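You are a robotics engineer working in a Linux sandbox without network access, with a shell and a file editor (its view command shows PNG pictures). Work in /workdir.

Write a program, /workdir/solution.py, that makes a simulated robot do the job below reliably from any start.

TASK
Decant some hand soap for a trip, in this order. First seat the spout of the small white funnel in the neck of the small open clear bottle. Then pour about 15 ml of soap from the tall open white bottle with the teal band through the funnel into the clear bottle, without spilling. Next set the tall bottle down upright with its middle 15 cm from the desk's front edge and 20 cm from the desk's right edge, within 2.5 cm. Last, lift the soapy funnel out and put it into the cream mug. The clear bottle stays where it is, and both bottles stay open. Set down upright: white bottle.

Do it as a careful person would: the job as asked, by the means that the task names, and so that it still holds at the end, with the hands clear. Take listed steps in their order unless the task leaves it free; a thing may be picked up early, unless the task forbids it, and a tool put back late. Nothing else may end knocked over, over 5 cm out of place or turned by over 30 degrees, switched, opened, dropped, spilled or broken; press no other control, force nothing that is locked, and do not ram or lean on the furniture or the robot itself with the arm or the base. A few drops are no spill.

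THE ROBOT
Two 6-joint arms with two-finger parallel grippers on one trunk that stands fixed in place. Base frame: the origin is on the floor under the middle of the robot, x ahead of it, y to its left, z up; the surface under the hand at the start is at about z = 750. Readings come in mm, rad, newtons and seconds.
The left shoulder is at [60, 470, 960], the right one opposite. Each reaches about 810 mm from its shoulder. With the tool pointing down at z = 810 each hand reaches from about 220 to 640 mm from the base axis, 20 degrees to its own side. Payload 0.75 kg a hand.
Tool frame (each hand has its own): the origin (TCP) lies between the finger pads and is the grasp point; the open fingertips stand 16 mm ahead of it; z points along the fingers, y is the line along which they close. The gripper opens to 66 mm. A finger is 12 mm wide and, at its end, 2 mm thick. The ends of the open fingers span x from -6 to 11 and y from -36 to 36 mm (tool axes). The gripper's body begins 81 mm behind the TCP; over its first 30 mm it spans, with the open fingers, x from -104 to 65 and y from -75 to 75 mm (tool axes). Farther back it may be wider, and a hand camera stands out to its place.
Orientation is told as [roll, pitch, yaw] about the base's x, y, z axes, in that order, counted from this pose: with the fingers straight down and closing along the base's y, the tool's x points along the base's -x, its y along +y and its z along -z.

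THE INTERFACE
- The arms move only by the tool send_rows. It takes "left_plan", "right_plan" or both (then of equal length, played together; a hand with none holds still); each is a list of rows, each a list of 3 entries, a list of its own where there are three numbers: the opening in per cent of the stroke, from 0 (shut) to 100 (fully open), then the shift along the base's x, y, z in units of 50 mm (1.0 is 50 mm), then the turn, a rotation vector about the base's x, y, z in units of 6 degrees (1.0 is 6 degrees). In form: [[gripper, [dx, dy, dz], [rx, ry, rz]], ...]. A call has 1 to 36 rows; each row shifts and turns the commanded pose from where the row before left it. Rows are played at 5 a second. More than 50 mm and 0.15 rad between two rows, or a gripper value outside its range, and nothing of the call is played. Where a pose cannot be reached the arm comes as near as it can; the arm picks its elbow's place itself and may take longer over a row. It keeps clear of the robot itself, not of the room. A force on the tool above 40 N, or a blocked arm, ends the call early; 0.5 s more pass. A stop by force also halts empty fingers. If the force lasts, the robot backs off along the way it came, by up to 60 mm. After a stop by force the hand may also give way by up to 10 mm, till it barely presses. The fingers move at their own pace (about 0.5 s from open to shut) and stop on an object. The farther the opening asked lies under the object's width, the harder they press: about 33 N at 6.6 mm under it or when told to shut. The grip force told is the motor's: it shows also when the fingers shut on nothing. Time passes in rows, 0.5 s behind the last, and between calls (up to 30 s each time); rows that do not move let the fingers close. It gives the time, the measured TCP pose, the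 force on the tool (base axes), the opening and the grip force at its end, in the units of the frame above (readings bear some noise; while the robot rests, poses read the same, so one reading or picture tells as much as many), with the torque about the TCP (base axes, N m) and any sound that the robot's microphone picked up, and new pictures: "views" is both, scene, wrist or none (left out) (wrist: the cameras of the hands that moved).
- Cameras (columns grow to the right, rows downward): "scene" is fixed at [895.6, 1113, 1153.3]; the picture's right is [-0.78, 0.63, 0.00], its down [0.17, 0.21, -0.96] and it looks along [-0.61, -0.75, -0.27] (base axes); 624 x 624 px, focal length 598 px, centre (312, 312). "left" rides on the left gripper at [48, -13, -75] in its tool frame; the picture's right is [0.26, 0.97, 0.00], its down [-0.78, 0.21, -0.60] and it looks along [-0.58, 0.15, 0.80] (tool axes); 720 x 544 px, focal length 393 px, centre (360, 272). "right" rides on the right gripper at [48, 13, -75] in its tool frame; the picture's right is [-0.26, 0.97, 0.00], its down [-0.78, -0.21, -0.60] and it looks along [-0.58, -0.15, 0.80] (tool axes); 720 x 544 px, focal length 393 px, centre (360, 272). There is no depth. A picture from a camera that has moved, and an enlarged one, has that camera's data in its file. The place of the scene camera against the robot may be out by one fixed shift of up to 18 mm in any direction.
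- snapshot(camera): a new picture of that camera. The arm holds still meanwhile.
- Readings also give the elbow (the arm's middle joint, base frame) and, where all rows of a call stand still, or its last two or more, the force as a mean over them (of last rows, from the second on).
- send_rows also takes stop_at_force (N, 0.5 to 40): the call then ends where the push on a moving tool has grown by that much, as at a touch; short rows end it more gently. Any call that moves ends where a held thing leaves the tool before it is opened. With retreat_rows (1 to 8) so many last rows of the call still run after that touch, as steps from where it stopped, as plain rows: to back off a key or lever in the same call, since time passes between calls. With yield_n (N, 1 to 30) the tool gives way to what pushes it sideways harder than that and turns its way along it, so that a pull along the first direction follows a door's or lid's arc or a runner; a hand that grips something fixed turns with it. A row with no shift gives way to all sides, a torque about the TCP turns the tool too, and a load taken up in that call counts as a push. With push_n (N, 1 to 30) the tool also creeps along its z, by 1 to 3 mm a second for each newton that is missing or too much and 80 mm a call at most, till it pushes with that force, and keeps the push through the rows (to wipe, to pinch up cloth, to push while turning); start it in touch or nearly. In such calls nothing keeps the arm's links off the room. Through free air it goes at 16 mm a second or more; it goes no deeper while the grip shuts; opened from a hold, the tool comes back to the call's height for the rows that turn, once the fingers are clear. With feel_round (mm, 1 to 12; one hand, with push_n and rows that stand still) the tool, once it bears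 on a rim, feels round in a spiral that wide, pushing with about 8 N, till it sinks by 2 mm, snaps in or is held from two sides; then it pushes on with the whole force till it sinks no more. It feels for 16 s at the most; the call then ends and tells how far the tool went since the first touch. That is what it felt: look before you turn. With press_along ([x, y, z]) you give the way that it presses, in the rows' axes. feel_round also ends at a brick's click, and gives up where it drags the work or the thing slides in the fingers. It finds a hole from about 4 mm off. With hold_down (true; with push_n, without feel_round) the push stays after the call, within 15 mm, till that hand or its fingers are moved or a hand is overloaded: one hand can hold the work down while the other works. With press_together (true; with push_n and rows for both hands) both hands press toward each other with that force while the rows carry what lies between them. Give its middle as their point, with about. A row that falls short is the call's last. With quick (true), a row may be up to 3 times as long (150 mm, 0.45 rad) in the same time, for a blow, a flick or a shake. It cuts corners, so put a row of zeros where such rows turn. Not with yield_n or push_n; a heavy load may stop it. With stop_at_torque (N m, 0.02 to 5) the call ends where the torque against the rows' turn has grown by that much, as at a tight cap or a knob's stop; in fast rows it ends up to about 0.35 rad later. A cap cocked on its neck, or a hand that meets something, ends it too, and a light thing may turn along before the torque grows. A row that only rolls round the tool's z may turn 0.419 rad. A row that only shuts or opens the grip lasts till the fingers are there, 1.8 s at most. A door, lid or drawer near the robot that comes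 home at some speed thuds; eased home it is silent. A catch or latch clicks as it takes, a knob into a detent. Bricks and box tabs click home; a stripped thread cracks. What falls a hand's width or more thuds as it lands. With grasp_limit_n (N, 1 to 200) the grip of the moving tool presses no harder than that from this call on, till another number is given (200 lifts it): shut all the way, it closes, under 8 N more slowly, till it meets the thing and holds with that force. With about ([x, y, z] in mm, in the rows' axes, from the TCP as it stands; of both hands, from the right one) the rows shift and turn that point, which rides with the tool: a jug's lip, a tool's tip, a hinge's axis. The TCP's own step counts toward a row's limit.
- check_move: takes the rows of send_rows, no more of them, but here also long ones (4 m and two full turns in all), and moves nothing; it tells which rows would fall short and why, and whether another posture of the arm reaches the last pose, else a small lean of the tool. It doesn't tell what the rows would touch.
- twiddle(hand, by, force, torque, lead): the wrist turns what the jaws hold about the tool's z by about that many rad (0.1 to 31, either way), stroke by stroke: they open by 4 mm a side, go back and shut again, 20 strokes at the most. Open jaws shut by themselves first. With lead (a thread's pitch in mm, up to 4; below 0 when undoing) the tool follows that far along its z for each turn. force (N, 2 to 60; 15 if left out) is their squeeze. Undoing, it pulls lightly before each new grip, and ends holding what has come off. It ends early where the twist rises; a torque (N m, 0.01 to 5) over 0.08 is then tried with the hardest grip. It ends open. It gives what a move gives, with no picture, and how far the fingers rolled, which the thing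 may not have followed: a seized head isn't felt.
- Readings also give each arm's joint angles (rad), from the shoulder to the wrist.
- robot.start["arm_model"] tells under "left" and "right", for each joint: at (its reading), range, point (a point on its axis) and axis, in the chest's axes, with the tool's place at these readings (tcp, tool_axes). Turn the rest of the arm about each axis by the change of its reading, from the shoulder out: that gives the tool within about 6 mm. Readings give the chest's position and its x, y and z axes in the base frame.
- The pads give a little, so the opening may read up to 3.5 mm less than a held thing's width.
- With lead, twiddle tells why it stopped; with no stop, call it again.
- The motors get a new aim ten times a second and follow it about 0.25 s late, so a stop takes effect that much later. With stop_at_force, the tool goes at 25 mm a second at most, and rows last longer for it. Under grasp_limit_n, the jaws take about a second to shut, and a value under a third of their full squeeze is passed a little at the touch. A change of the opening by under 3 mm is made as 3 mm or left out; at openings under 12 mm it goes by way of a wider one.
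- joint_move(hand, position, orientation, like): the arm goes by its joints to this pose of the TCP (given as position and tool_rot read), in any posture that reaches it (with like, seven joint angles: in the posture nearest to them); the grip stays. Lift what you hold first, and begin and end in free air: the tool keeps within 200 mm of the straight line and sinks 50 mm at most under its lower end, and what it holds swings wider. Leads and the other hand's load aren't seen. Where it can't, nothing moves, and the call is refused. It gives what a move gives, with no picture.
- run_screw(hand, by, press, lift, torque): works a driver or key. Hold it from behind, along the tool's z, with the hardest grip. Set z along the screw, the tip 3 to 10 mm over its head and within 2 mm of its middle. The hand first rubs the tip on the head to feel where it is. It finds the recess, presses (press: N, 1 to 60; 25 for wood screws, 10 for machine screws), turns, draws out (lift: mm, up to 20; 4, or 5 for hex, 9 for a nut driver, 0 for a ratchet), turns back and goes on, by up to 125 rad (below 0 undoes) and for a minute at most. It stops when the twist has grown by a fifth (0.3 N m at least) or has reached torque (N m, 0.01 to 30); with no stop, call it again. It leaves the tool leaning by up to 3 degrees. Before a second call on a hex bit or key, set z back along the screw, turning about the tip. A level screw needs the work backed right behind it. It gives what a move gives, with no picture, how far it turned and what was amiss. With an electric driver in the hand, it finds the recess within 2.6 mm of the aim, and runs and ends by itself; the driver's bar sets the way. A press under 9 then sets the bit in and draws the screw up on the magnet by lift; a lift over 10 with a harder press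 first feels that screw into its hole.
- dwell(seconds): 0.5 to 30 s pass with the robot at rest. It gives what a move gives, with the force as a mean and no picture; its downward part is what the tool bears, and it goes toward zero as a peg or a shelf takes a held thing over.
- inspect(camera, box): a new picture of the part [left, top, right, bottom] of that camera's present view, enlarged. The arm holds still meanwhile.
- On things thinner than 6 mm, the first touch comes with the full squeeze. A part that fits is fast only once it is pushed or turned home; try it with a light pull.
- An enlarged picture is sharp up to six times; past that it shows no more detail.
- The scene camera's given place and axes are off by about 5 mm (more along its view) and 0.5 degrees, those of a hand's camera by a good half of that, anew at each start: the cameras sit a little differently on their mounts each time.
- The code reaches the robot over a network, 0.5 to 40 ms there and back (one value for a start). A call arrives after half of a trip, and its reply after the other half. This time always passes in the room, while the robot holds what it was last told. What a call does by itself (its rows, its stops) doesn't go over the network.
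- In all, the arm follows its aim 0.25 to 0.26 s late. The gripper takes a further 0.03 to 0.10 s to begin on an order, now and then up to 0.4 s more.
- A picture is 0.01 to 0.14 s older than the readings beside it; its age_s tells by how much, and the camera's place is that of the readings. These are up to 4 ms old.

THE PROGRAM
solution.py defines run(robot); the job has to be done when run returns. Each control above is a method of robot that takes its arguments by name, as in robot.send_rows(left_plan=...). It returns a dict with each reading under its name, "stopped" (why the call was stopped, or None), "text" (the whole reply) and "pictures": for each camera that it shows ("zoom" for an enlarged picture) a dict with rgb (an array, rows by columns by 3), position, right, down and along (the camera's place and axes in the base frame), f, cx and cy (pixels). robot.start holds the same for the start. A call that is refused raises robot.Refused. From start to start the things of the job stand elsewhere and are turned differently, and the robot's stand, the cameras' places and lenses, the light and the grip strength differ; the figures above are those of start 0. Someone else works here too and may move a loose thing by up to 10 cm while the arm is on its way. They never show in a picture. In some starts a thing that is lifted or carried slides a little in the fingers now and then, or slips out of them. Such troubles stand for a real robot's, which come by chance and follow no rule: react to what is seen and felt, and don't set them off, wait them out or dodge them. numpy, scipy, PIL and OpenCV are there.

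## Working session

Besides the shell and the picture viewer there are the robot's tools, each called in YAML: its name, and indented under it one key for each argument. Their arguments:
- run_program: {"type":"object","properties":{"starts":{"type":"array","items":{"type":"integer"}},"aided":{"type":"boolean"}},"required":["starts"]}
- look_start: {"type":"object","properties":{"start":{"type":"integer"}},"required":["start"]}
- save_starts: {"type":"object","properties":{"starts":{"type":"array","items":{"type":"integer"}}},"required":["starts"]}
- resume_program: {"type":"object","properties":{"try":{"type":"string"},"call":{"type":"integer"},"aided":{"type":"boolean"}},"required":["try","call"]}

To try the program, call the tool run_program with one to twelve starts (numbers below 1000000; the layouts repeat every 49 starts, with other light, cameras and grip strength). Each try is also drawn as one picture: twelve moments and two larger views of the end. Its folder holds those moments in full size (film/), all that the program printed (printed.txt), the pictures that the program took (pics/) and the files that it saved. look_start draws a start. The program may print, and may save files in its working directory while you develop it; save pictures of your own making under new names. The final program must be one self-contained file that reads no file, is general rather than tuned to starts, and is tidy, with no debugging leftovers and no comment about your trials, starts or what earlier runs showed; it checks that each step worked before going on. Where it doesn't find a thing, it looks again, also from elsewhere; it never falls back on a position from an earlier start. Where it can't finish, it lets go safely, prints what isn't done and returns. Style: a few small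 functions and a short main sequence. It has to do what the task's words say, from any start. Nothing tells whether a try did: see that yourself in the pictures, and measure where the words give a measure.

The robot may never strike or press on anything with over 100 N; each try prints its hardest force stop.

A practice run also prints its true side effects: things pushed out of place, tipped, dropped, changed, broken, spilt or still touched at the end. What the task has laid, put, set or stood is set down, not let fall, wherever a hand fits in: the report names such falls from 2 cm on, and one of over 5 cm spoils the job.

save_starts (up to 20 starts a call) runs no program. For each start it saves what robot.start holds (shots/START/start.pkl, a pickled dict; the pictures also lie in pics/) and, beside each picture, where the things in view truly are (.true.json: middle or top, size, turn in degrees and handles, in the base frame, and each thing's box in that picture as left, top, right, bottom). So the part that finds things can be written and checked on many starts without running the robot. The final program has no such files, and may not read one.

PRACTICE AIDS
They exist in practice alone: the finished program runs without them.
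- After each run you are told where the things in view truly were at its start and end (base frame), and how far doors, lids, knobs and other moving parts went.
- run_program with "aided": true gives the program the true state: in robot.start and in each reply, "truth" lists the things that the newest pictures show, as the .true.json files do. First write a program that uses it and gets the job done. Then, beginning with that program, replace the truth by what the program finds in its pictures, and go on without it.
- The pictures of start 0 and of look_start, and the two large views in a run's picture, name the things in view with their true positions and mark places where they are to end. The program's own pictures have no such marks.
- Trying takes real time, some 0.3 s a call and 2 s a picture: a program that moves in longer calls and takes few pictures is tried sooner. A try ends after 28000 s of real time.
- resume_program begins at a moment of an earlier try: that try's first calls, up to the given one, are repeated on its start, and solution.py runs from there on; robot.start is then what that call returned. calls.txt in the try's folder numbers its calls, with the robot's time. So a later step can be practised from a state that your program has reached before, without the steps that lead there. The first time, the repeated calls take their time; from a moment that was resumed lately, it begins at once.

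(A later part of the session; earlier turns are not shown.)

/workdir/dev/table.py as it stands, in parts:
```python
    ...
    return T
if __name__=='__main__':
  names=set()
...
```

```bash
cd /workdir; cat > dev/mont.py <<'E'
import sys,cv2,numpy as np
def mont(files,out,cols=3,scale=1.0,labels=None):
    ims=[cv2.imread(f) if isinstance(f,str) else f for f in files]
    h=max(i.shape[0] for i in ims); w=max(i.shape[1] for i in ims)
    rows=(len(ims)+cols-1)//cols
    M=np.zeros((rows*h,cols*w,3),np.uint8)
    for k,i in enumerate(ims):
        i=i.copy()
        lab=labels[k] if labels else (files[k][-28:] if isinstance(files[k],str) else str(k))
        cv2.putText(i,lab,(4,18),cv2.FONT_HERSHEY_SIMPLEX,0.55,(0,255,255),1,cv2.LINE_AA)
        M[(k//cols)*h:(k//cols)*h+i.shape[0],(k%cols)*w:(k%cols)*w+i.shape[1]]=i
    if scale!=1: M=cv2.resize(M,None,fx=scale,fy=scale,interpolation=cv2.INTER_AREA)
    cv2.imwrite(out,M)
if __name__=='__main__':
    mont(sys.argv[4:],sys.argv[1],int(sys.argv[2]),float(sys.argv[3]))
E
python3 dev/mont.py dev/m.png 3 0.9 $(for s in 1 2 3 4 15 50; do echo shots/$s/pics/000_scene.png; done)
python3 dev/mont.py dev/m2.png 3 0.8 $(for s in 1 2 3; do echo shots/$s/pics/000_left.png; done) $(for s in 1 2 3; do echo shots/$s/pics/000_right.png; done); cat shots/1/pics/000_left.true.json; cat shots/1/pics/000_right.true.json
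```

```text
{"time_s": 0.0, "things": [{"name": "small funnel", "centre": [372.0, 129.0, 779.0], "size": [52.0, 49.0, 58.0], "yaw": 49.0, "tilt": 0, "foot_top_z": [750.0, 808.0], "box": [306, 99, 375, 171]}, {"name": "travel spray bottle", "centre": [437.0, -39.0, 789.0], "size": [29.0, 29.0, 78.0], "yaw": -177.0, "tilt": 0, "foot_top_z": [750.0, 828.0], "box": [87, 117, 162, 175]}, {"name": "soap refill bottle", "centre": [356.0, -108.0, 840.0], "size": [70.0, 70.0, 180.0], "yaw": 47.0, "tilt": 0, "foot_top_z": [750.0, 930.0], "box": [0, 0, 94, 76]}, {"name": "desk front", "top": [270.0, 280.0, 750.0], "size": [1160.0, 230.0], "yaw": -90.0}, {"name": "mug", "centre": [369.0, 252.0, 797.0], "size": [116.0, 78.0, 95.0], "yaw": -177.0, "tilt": 0, "foot_top_z": [750.0, 845.0], "handles": [[316.0, 249.0, 805.0]], "box": [428, 101, 549, 263]}, {"name": "refill cap", "centre": [450.0, -230.0, 759.0], "size": [35.0, 34.0, 17.0], "yaw": -90.0, "tilt": 0, "foot_top_z": [750.0, 767.0]}, {"name": "clear sprayer hood", "centre": [570.0, 1.0, 836.0], "size": [20.0, 19.0, 24.0], "yaw": -90.0, "tilt": 1, "foot_top_z": [823.0, 848.0]}, {"name": "sprayer button", "centre": [570.0, 1.0, 837.0], "handles": [[571.0, 1.0, 843.0]], "moves": "slides", "axis": [-0.01, -0.01, -1.0], "now": -0.0, "shut_open": [0.0, 4.0]}, {"name": "sprayer top", "centre": [570.0, 1.0, 790.0], "size": [25.0, 24.0, 79.0], "yaw": -90.0, "tilt": 1, "foot_top_z": [750.0, 830.0]}, {"name": "hand soap pump", "centre": [676.0, -186.0, 937.0], "handles": [[684.0, -193.0, 943.0]], "moves": "slides", "axis": [0.0, 0.0, -1.0], "now": -0.0, "shut_open": [0.0, 13.0]}, {"name": "hand soap bottle collar", "centre": [684.0, -193.0, 836.0], "size": [33.0, 32.0, 156.0], "yaw": -132.0, "tilt": 0, "foot_top_z": [758.0, 914.0]}, {"name":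 "pointed cap", "centre": [677.0, -65.0, 841.0], "size": [26.0, 25.0, 54.0], "yaw": -90.0, "tilt": 0, "foot_top_z": [814.0, 868.0]}, {"name": "right desk drawer", "centre": [340.0, -3.0, 649.0], "handles": [[131.0, -3.0, 668.0]], "moves": "slides", "axis": [-1.0, 0.0, 0.0], "now": 0.0, "shut_open": [0.0, 350.0]}, {"name": "round cap", "centre": [683.0, -99.0, 829.0], "size": [31.0, 30.0, 31.0], "yaw": -82.0, "tilt": 0, "foot_top_z": [814.0, 845.0]}, {"name": "crumpled tissue", "centre": [572.0, 319.0, 757.0], "corners": [[638.0, 299.0, 756.0], [603.0, 386.0, 755.0], [505.0, 332.0, 760.0], [558.0, 255.0, 758.0]], "top_z": 769.0, "own_corners": [[505.0, 332.0, 760.0], [558.0, 255.0, 758.0], [638.0, 299.0, 756.0], [603.0, 386.0, 755.0]], "lies_open": 0.74, "box": [408, 288, 495, 355]}, {"name": "hand soap bottle", "centre": [684.0, -193.0, 828.0], "size": [103.0, 61.0, 156.0], "yaw": -132.0, "tilt": 0, "foot_top_z": [750.0, 906.0], "box": [0, 340, 37, 374]}]}{"time_s": 0.0, "things": [{"name": "small funnel", "centre": [372.0, 129.0, 779.0], "size": [52.0, 49.0, 58.0], "yaw": 49.0, "tilt": 0, "foot_top_z": [750.0, 808.0], "box": [677, 9, 720, 84]}, {"name": "travel spray bottle", "centre": [437.0, -39.0, 789.0], "size": [29.0, 29.0, 78.0], "yaw": -177.0, "tilt": 0, "foot_top_z": [750.0, 828.0], "box": [456, 144, 497, 205]}, {"name": "soap refill bottle", "centre": [356.0, -108.0, 840.0], "size": [70.0, 70.0, 180.0], "yaw": 47.0, "tilt": 0, "foot_top_z": [750.0, 930.0], "box": [331, 37, 453, 192]}, {"name": "desk front", "top": [270.0, 280.0, 750.0], "size": [1160.0, 230.0], "yaw": -90.0}, {"name": "mug", "centre": [369.0, 252.0, 797.0], "size": [116.0, 78.0, 95.0], "yaw": -177.0, "tilt": 0, "foot_top_z": [750.0, 845.0], "handles": [[316.0, 249.0, 805.0]]}, {"name": "refill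 cap", "centre": [450.0, -230.0, 759.0], "size": [35.0, 34.0, 17.0], "yaw": -90.0, "tilt": 0, "foot_top_z": [750.0, 767.0], "box": [262, 196, 299, 235]}, {"name": "clear sprayer hood", "centre": [570.0, 1.0, 836.0], "size": [20.0, 19.0, 24.0], "yaw": -90.0, "tilt": 1, "foot_top_z": [823.0, 848.0], "box": [531, 302, 559, 331]}, {"name": "sprayer button", "centre": [570.0, 1.0, 837.0], "handles": [[571.0, 1.0, 843.0]], "moves": "slides", "axis": [-0.01, -0.01, -1.0], "now": -0.0, "shut_open": [0.0, 4.0], "box": [536, 310, 553, 326]}, {"name": "sprayer top", "centre": [570.0, 1.0, 790.0], "size": [25.0, 24.0, 79.0], "yaw": -90.0, "tilt": 1, "foot_top_z": [750.0, 830.0], "box": [513, 264, 551, 318]}, {"name": "hand soap pump", "centre": [676.0, -186.0, 937.0], "handles": [[684.0, -193.0, 943.0]], "moves": "slides", "axis": [0.0, 0.0, -1.0], "now": -0.0, "shut_open": [0.0, 13.0], "box": [348, 477, 405, 522]}, {"name": "hand soap bottle collar", "centre": [684.0, -193.0, 836.0], "size": [33.0, 32.0, 156.0], "yaw": -132.0, "tilt": 0, "foot_top_z": [758.0, 914.0], "box": [353, 454, 385, 485]}, {"name": "pointed cap", "centre": [677.0, -65.0, 841.0], "size": [26.0, 25.0, 54.0], "yaw": -90.0, "tilt": 0, "foot_top_z": [814.0, 868.0], "box": [463, 372, 491, 422]}, {"name": "right desk drawer", "centre": [340.0, -3.0, 649.0], "handles": [[131.0, -3.0, 668.0]], "moves": "slides", "axis": [-1.0, 0.0, 0.0], "now": 0.0, "shut_open": [0.0, 350.0]}, {"name": "round cap", "centre": [683.0, -99.0, 829.0], "size": [31.0, 30.0, 31.0], "yaw": -82.0, "tilt": 0, "foot_top_z": [814.0, 845.0], "box": [432, 379, 462, 415]}, {"name": "crumpled tissue", "centre": [572.0, 319.0, 757.0], "corners": [[638.0, 299.0, 756.0], [603.0, 386.0, 755.0], [505.0, 332.0, 760.0], [558.0, 255.0, 758.0]], "top_z": 769.0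, "own_corners": [[505.0, 332.0, 760.0], [558.0, 255.0, 758.0], [638.0, 299.0, 756.0], [603.0, 386.0, 755.0]], "lies_open": 0.74}, {"name": "hand soap bottle", "centre": [684.0, -193.0, 828.0], "size": [103.0, 61.0, 156.0], "yaw": -132.0, "tilt": 0, "foot_top_z": [750.0, 906.0], "box": [324, 342, 412, 465]}]}
```

View /workdir/dev/m.png

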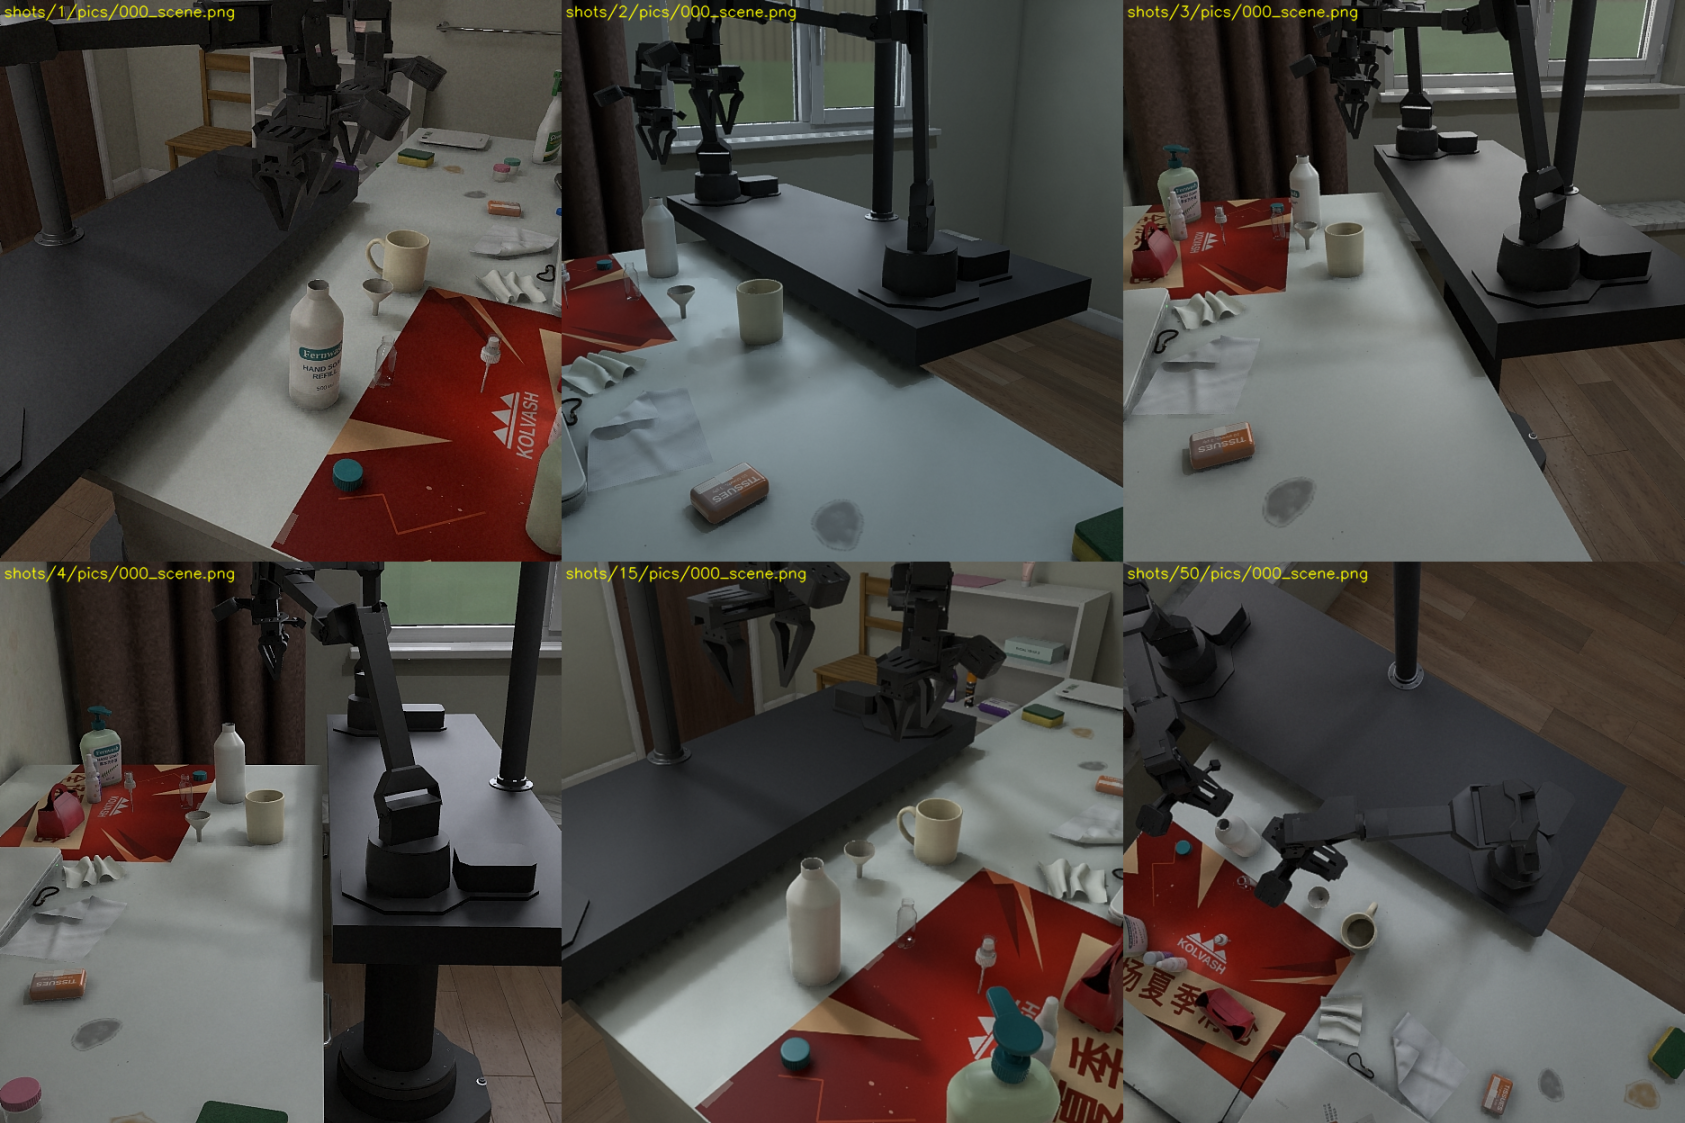

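View /workdir/dev/m2.png

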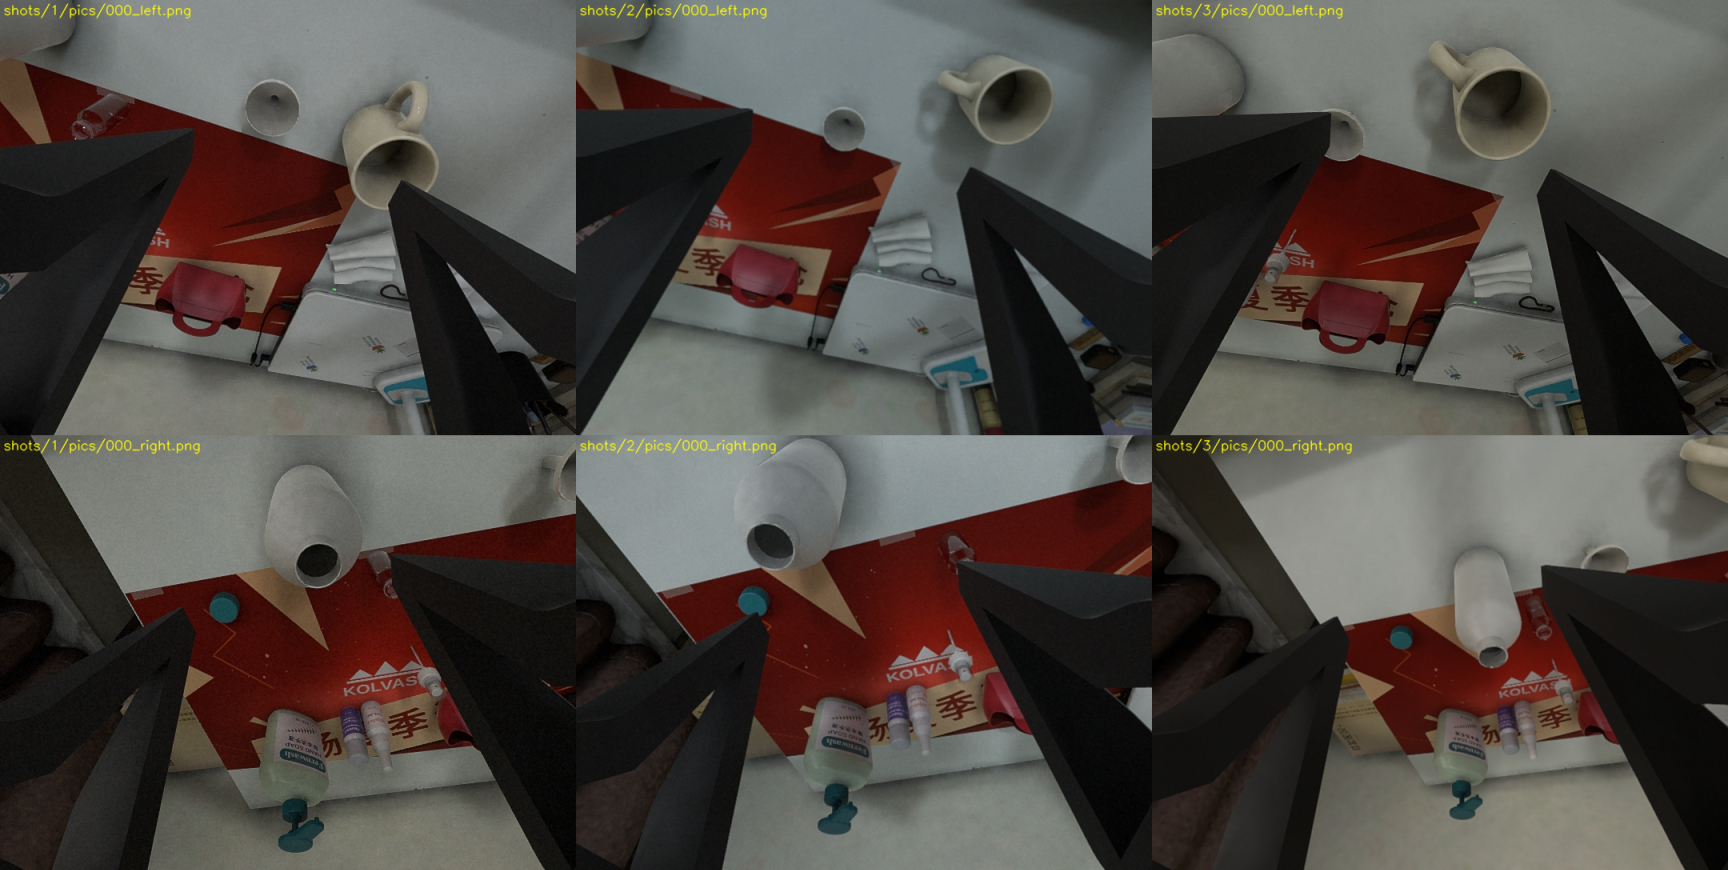

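```bash
cd /workdir; cat > solution.py <<'E'
import numpy as np, json
def run(robot):
    s=robot.start
    print(json.dumps(s['truth'])[:6000] if 'truth' in s else None)
    print([k for k in s])
    print([m for m in dir(robot) if not m.startswith('_')])
    for box in ([300,290,420,470],[400,360,464,440],[390,295,454,359],[320,300,390,370],[400,240,490,330]):
        r=robot.inspect(camera='scene',box=box)
        p=r['pictures']['zoom']; print(box,p['rgb'].shape,p['f'],p['cx'],p['cy'],p['position'],p['along'], r.get('time_s'))
    print(r['text'])
    r=robot.inspect(camera='right',box=[320,30,460,200]);p=r['pictures']['zoom']; print(p['rgb'].shape,p['f'],p['cx'],p['cy'])
    r=robot.inspect(camera='left',box=[290,85,390,185])
    r=robot.inspect(camera='left',box=[75,100,175,200])
    r=robot.check_move(right_plan=[[100,[0,-2,-1],[0,-10,0]]])
    print(r)
    r=robot.send_rows(right_plan=[[100,[0,-0.5,0.2],[0,0,0]]]*3)
    print(r['text']); print([k for k in r])
    r=robot.dwell(seconds=1)
    print(r['text'])
E
```

```text
(no output)
```

run_program:
  starts: [1]
  aided: true

```text
start 1: the program ran to its end; ended at 3 s after 11 calls; force stops 0; side effects: none; picture: runs/004_start1/film.png
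truly, at the start (base frame, mm): small funnel middle [372.0, 129.0, 779.0], turned 49.0 degrees; travel spray bottle middle [437.0, -39.0, 789.0], turned -177.0 degrees; soap refill bottle middle [356.0, -108.0, 840.0], turned 47.0 degrees; desk front top [270.0, 280.0, 750.0], turned -90.0 degrees; mug middle [369.0, 252.0, 797.0], turned -177.0 degrees; refill cap middle [450.0, -230.0, 759.0], turned -90.0 degrees; clear sprayer hood middle [570.0, 1.0, 836.0], turned -90.0 degrees; sprayer button middle [570.0, 1.0, 837.0], slid to -0.0 (shut 0.0, open 4.0); sprayer top middle [570.0, 1.0, 790.0], turned -90.0 degrees; hand soap pump middle [676.0, -186.0, 937.0], slid to -0.0 (shut 0.0, open 13.0); hand soap bottle collar middle [684.0, -193.0, 836.0], turned -132.0 degrees; pointed cap middle [677.0, -65.0, 841.0], turned -90.0 degrees; right desk drawer middle [340.0, -3.0, 649.0], slid to 0.0 (shut 0.0, open 350.0); round cap middle [683.0, -99.0, 829.0], turned -82.0 degrees; crumpled tissue middle [572.0, 319.0, 757.0], its own corners [[505.0, 332.0, 760.0], [558.0, 255.0, 758.0], [638.0, 299.0, 756.0], [603.0, 386.0, 755.0]], 74% lying open; hand soap bottle middle [684.0, -193.0, 828.0], turned -132.0 degrees
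truly, at the end (base frame, mm): small funnel middle [372.0, 129.0, 779.0], turned 49.0 degrees; travel spray bottle middle [437.0, -39.0, 789.0], turned -177.0 degrees; soap refill bottle middle [356.0, -108.0, 840.0], turned 47.0 degrees; desk front top [270.0, 280.0, 750.0], turned -90.0 degrees; mug middle [369.0, 252.0, 797.0], turned -177.0 degrees; refill cap middle [450.0, -230.0, 759.0], turned -90.0 degrees; clear sprayer hood middle [570.0, 1.0, 836.0], turned -90.0 degrees; sprayer button middle [570.0, 1.0, 837.0], slid to -0.0 (shut 0.0, open 4.0); sprayer top middle [570.0, 1.0, 790.0], turned -90.0 degrees; hand soap pump middle [676.0, -186.0, 937.0], slid to -0.0 (shut 0.0, open 13.0); hand soap bottle collar middle [684.0, -193.0, 836.0], turned -132.0 degrees; right desk drawer middle [340.0, -3.0, 649.0], slid to 0.0 (shut 0.0, open 350.0); crumpled tissue middle [572.0, 319.0, 757.0], its own corners [[505.0, 332.0, 760.0], [558.0, 255.0, 758.0], [638.0, 299.0, 756.0], [603.0, 386.0, 755.0]], 74% lying open; hand soap bottle middle [684.0, -193.0, 828.0], turned -132.0 degrees; round cap middle [683.0, -99.0, 829.0], turned -82.0 degrees; pointed cap middle [677.0, -65.0, 841.0], turned -90.0 degrees
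truly, parts that move: sprayer button slides from 0 (shut) to 4 (open) mm: -0 at the start, -0 to -0 on the way, -0 at the end; hand soap pump slides from 0 (shut) to 13 (open) mm: -0 at the start, -0 to -0 on the way, -0 at the end; right desk drawer slides from 0 (shut) to 350 (open) mm: 0 at the start, 0 to 0 on the way, 0 at the end
1.0, 30.0, 31.0], 'yaw': -82.0, 'tilt': 0, 'foot_top_z': [814.0, 845.0]}, {'name': 'crumpled tissue', 'centre': [572.0, 319.0, 757.0], 'corners': [[638.0, 299.0, 756.0], [603.0, 386.0, 755.0], [505.0, 332.0, 760.0], [558.0, 255.0, 758.0]], 'top_z': 769.0, 'own_corners': [[505.0, 332.0, 760.0], [558.0, 255.0, 758.0], [638.0, 299.0, 756.0], [603.0, 386.0, 755.0]], 'lies_open': 0.74}, {'name': 'hand soap bottle', 'centre': [684.0, -193.0, 828.0], 'size': [103.0, 61.0, 156.0], 'yaw': -132.0, 'tilt': 0, 'foot_top_z': [750.0, 906.0]}], 'pictures': {}}
time_s: 1.5
left_position: [324.2, 144.4, 1033.9]
left_tool_rot: [0.012, 0.005, 0.0]
left_ft_force: [0.7, 1.6, 0.0]
left_ft_torque: [-0.18, -0.03, -0.04]
left_opening: 66.0
left_finger_force: 0.0
left_joint angles: [0.89, 0.215, 0.0, 1.379, -0.003, 1.56, 0.89]
left_elbow: [136.9, 375.1, 1240.1]
right_position: [335.6, -190.9, 1058.4]
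right_tool_rot: [-0.017, 0.016, 0.002]
right_ft_force: [12.1, 11.9, 3.8]
right_ft_torque: [0.28, -0.27, -0.01]
right_opening: 66.0
right_finger_force: 0.1
right_joint angles: [0.792, 0.127, 0.0, 1.417, 0.0, 1.62, 0.791]
right_elbow: [128.1, -401.1, 1250.2]
right joints allow a turn about the tool's z of: [2.269, -3.84]
chest position: [0.1, 0.1, 960.0]
chest axes: [[1.0, 0.0, 0.0], [0.0, 1.0, 0.0], [0.0, 0.0, 1.0]]
['stopped', 'text', 'time_s', 'left_position', 'left_tool_rot', 'left_ft_force', 'left_ft_torque', 'left_opening', 'left_finger_force', 'left_joint angles', 'left_elbow', 'right_position', 'right_tool_rot', 'right_ft_force', 'right_ft_torque', 'right_opening', 'right_finger_force', 'right_joint angles', 'right_elbow', "right joints allow a turn about the tool's z of", 'chest position', 'chest axes', 'truth', 'pictures']
time_s: 3.0
left_position: [324.2, 144.4, 1033.9]
left_tool_rot: [0.012, 0.005, 0.0]
left_ft_force: [-0.2, 0.7, -0.6]
left_mean force: [-0.37, 0.91, -0.59]
left_ft_torque: [-0.17, -0.03, -0.01]
left_opening: 66.0
left_finger_force: 0.0
left_joint angles: [0.89, 0.215, 0.0, 1.379, -0.003, 1.56, 0.89]
left_elbow: [136.9, 375.1, 1240.1]
right_position: [335.5, -191.7, 1058.0]
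right_tool_rot: [-0.017, 0.017, 0.0]
right_ft_force: [11.9, 12.8, 3.3]
right_mean force: [12.33, 13.46, 4.05]
right_ft_torque: [0.23, -0.27, -0.08]
right_opening: 66.0
right_finger_force: 0.0
right_joint angles: [0.791, 0.126, 0.0, 1.421, 0.0, 1.621, 0.789]
right_elbow: [128.1, -401.1, 1250.2]
chest position: [0.1, 0.1, 960.0]
chest axes: [[1.0, 0.0, 0.0], [0.0, 1.0, 0.0], [0.0, 0.0, 1.0]]
```

```bash
cd /workdir; ls -R runs/004_start1 | head -60; cut -c1-700 runs/004_start1/printed.txt | head -60; cat runs/004_start1/calls.txt
```

```text
runs/004_start1:
calls.txt
film
film.png
pics
printed.txt
solution.py

runs/004_start1/film:
00_0s.png
01_0s.png
02_0s.png
03_0s.png
04_0s.png
05_0s.png
06_3s.png
07_3s.png
08_3s.png
09_3s.png
10_3s.png
11_3s.png

runs/004_start1/pics:
000_left.json
000_left.png
000_right.json
000_right.png
000_scene.json
000_scene.png
001_zoom.json
001_zoom.png
002_zoom.json
002_zoom.png
003_zoom.json
003_zoom.png
004_zoom.json
004_zoom.png
005_zoom.json
005_zoom.png
006_zoom.json
006_zoom.png
007_zoom.json
007_zoom.png
008_zoom.json
008_zoom.png
[{"name": "small funnel", "centre": [372.0, 129.0, 779.0], "size": [52.0, 49.0, 58.0], "yaw": 49.0, "tilt": 0, "foot_top_z": [750.0, 808.0]}, {"name": "travel spray bottle", "centre": [437.0, -39.0, 789.0], "size": [29.0, 29.0, 78.0], "yaw": -177.0, "tilt": 0, "foot_top_z": [750.0, 828.0]}, {"name": "soap refill bottle", "centre": [356.0, -108.0, 840.0], "size": [70.0, 70.0, 180.0], "yaw": 47.0, "tilt": 0, "foot_top_z": [750.0, 930.0]}, {"name": "desk front", "top": [270.0, 280.0, 750.0], "size": [1160.0, 230.0], "yaw": -90.0}, {"name": "mug", "centre": [369.0, 252.0, 797.0], "size": [116.0, 78.0, 95.0], "yaw": -177.0, "tilt": 0, "foot_top_z": [750.0, 845.0], "handles": [[316.0, 249.0, 805.0
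['stopped', 'text', 'time_s', 'left_position', 'left_tool_rot', 'left_ft_force', 'left_ft_torque', 'left_opening', 'left_finger_force', 'left_joint angles', 'left_elbow', 'right_position', 'right_tool_rot', 'right_ft_force', 'right_ft_torque', 'right_opening', 'right_finger_force', 'right_joint angles', 'right_elbow', 'chest position', 'chest axes', 'truth', 'pictures', 'arm_model']
['Refused', 'start']
[300, 290, 420, 470] (624, 624, 3) 2155.1 145.6 76.3 [ 576.6 -677.6 1291.8] [-0.3751  0.7851 -0.493 ] None
[400, 360, 464, 440] (624, 624, 3) 4849.1 -624.0 -374.4 [ 576.6 -677.6 1291.8] [-0.3751  0.7851 -0.493 ] None
[390, 295, 454, 359] (624, 624, 3) 6061.3 -760.5 165.8 [ 576.6 -677.6 1291.8] [-0.3751  0.7851 -0.493 ] None
[320, 300, 390, 370] (624, 624, 3) 5541.8 -71.3 107.0 [ 576.6 -677.6 1291.8] [-0.3751  0.7851 -0.493 ] None
[400, 240, 490, 330] (624, 624, 3) 4310.3 -610.1 499.2 [ 576.6 -677.6 1291.8] [-0.3751  0.7851 -0.493 ] None
6.93 times; it has an f, cx and cy of its own
(544, 720, 3) 1258.3 264.0 774.4
{'stopped': None, 'text': 'every row is in reach', 'every row is in reach': '', 'truth': [{'name': 'small funnel', 'centre': [372.0, 129.0, 779.0], 'size': [52.0, 49.0, 58.0], 'yaw': 49.0, 'tilt': 0, 'foot_top_z': [750.0, 808.0]}, {'name': 'travel spray bottle', 'centre': [437.0, -39.0, 789.0], 'size': [29.0, 29.0, 78.0], 'yaw': -177.0, 'tilt': 0, 'foot_top_z': [750.0, 828.0]}, {'name': 'soap refill bottle', 'centre': [356.0, -108.0, 840.0], 'size': [70.0, 70.0, 180.0], 'yaw': 47.0, 'tilt': 0, 'foot_top_z': [750.0, 930.0]}, {'name': 'desk front', 'top': [270.0, 280.0, 750.0], 'size': [1160.0, 230.0], 'yaw': -90.0}, {'name': 'mug', 'centre': [369.0, 252.0, 797.0], 'size': [116.0, 78.0, 95.0],
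time_s: 1.5
left_position: [324.2, 144.4, 1033.9]
left_tool_rot: [0.012, 0.005, 0.0]
left_ft_force: [0.7, 1.6, 0.0]
left_ft_torque: [-0.18, -0.03, -0.04]
left_opening: 66.0
left_finger_force: 0.0
left_joint angles: [0.89, 0.215, 0.0, 1.379, -0.003, 1.56, 0.89]
left_elbow: [136.9, 375.1, 1240.1]
right_position: [335.6, -190.9, 1058.4]
right_tool_rot: [-0.017, 0.016, 0.002]
right_ft_force: [12.1, 11.9, 3.8]
right_ft_torque: [0.28, -0.27, -0.01]
right_opening: 66.0
right_finger_force: 0.1
right_joint angles: [0.792, 0.127, 0.0, 1.417, 0.0, 1.62, 0.791]
right_elbow: [128.1, -401.1, 1250.2]
right joints allow a turn about the tool's z of: [2.269, -3.84]
chest position: [0.1, 0.1, 960.0]
chest axes: [[1.0, 0.0, 0.0], [0.0, 1.0, 0.0], [0.0, 0.0, 1.0]]
['stopped', 'text', 'time_s', 'left_position', 'left_tool_rot', 'left_ft_force', 'left_ft_torque', 'left_opening', 'left_finger_force', 'left_joint angles', 'left_elbow', 'right_position', 'right_tool_rot', 'right_ft_force', 'right_ft_torque', 'right_opening', 'right_finger_force', 'right_joint angles', 'right_elbow', "right joints allow a turn about the tool's z of", 'chest position', 'chest axes', 'truth', 'pictures']
time_s: 3.0
left_position: [324.2, 144.4, 1033.9]
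left_tool_rot: [0.012, 0.005, 0.0]
left_ft_force: [-0.2, 0.7, -0.6]
left_mean force: [-0.37, 0.91, -0.59]
left_ft_torque: [-0.17, -0.03, -0.01]
left_opening: 66.0
left_finger_force: 0.0
left_joint angles: [0.89, 0.215, 0.0, 1.379, -0.003, 1.56, 0.89]
left_elbow: [136.9, 375.1, 1240.1]
right_position: [335.5, -191.7, 1058.0]
right_tool_rot: [-0.017, 0.017, 0.0]
right_ft_force: [11.9, 12.8, 3.3]
right_mean force: [12.33, 13.46, 4.05]
right_ft_torque: [0.23, -0.27, -0.08]
right_opening: 66.0
right_finger_force: 0.0
right_joint angles: [0.791, 0.126, 0.0, 1.421, 0.0, 1.621, 0.789]
right_elbow: [128.1, -401.1, 1250.2]
chest position: [0.1, 0.1, 960.0]
chest axes: [[1.0, 0.0, 0.0], [0.0, 1.0, 0.0], [0.0, 0.0, 1.0]]
1 0.1 s inspect
2 0.1 s inspect
3 0.2 s inspect
4 0.2 s inspect
5 0.2 s inspect
6 0.3 s inspect
7 0.3 s inspect
8 0.4 s inspect
9 0.4 s check_move
10 1.5 s send_rows
11 3.0 s dwell
```

```bash
cd /workdir; python3 dev/mont.py dev/m.png 3 0.9 runs/004_start1/pics/00{1,2,3,6,7,8}_zoom.png
```

```text
(no output)
```

View /workdir/dev/m.png

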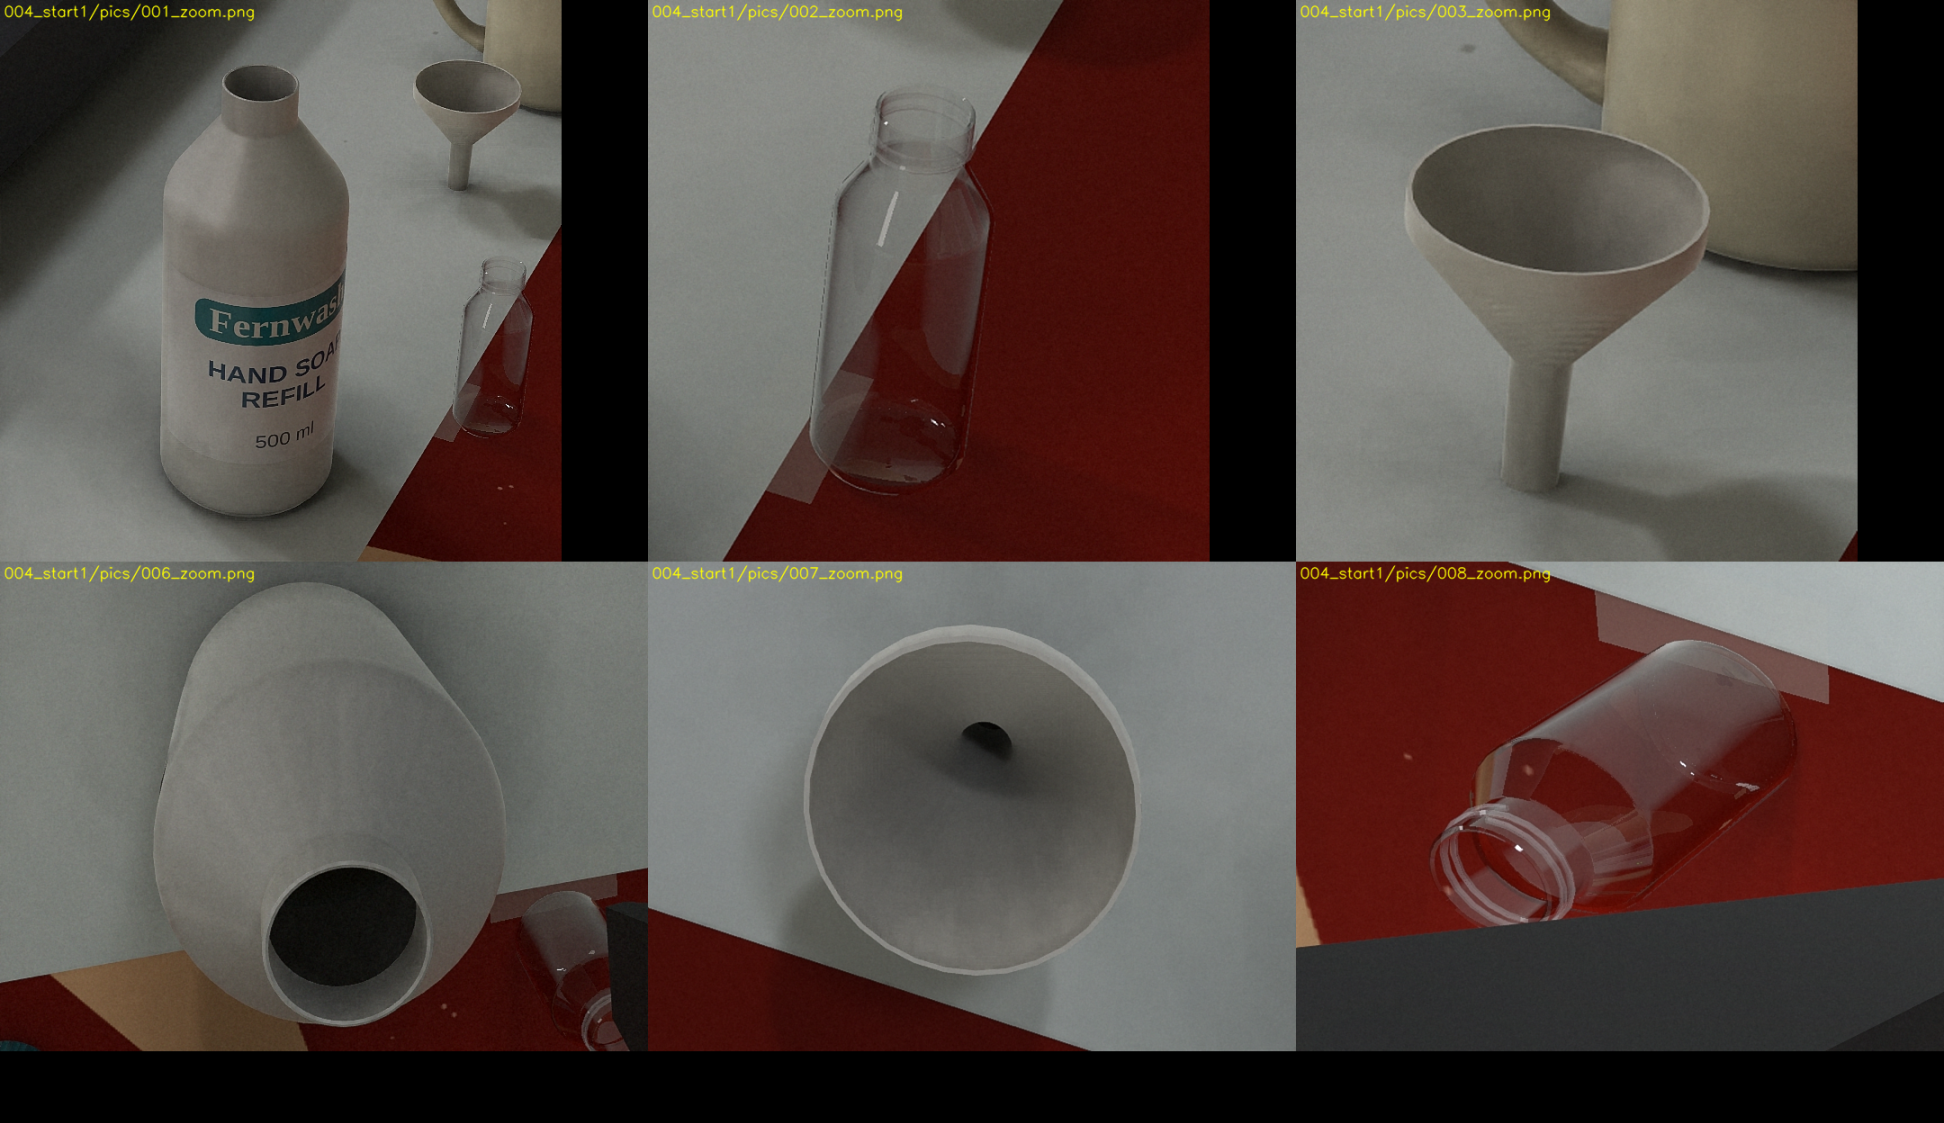

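```bash
cd /workdir; cat > dev/geo.py <<'E'
import json,cv2,numpy as np
def load(f):
    d=json.load(open(f[:-4]+'.json')); d={k:(np.array(v,float) if isinstance(v,list) else v) for k,v in d.items()}
    d['rgb']=cv2.imread(f)[:,:,::-1].copy(); return d
def proj(p,X):
    X=np.asarray(X,float)-p['position']; z=X@p['along']
    return np.stack([p['cx']+p['f']*(X@p['right'])/z,p['cy']+p['f']*(X@p['down'])/z],-1)
def ray(p,u,v):
    d=p['along']+(u-p['cx'])/p['f']*p['right']+(v-p['cy'])/p['f']*p['down']; return d/np.linalg.norm(d)
def circ(c,r,n=90):
    a=np.linspace(0,2*np.pi,n); return np.stack([c[0]+r*np.cos(a),c[1]+r*np.sin(a),np.full(n,c[2])],1)
def draw(img,pts,col=(0,255,0),s=1):
    for q in pts*s:
        cv2.circle(img,(int(round(q[0]*16)),int(round(q[1]*16))),10,col,-1,cv2.LINE_AA,4)
E
cat > dev/t1.py <<'E'
import sys; sys.path.insert(0,'dev')
from geo import *; from mont import mont
ims=[]
def show(f,xy,prof,anchor,zs=1.5):
    p=load(f); im=cv2.resize(p['rgb'][:,:,::-1],None,fx=zs,fy=zs,interpolation=cv2.INTER_CUBIC)
    im=np.clip(im*1.5,0,255).astype(np.uint8)
    off=np.array(anchor)-proj(p,[xy[0],xy[1],750+prof[-1][1]])
    for r,z in prof: draw(im,proj(p,circ([xy[0],xy[1],750+z],r,60))+off,s=zs)
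    ims.append(im)
show('runs/004_start1/pics/001_zoom.png',(356,-108),[(33,0),(35,3),(35,132),(13.5,163),(13.5,180)],(289.5,92.5))
show('runs/004_start1/pics/003_zoom.png',(372,129),[(5,0),(5,24),(24.5,53),(24.5,58)],(290,221))
show('runs/004_start1/pics/002_zoom.png',(437,-39),[(13,0),(14.5,2),(14.5,57),(9,67),(9,78)],(308,122))
mont(ims,'dev/m.png',3,0.7)
E
python3 dev/t1.py
```

```text
(no output)
```

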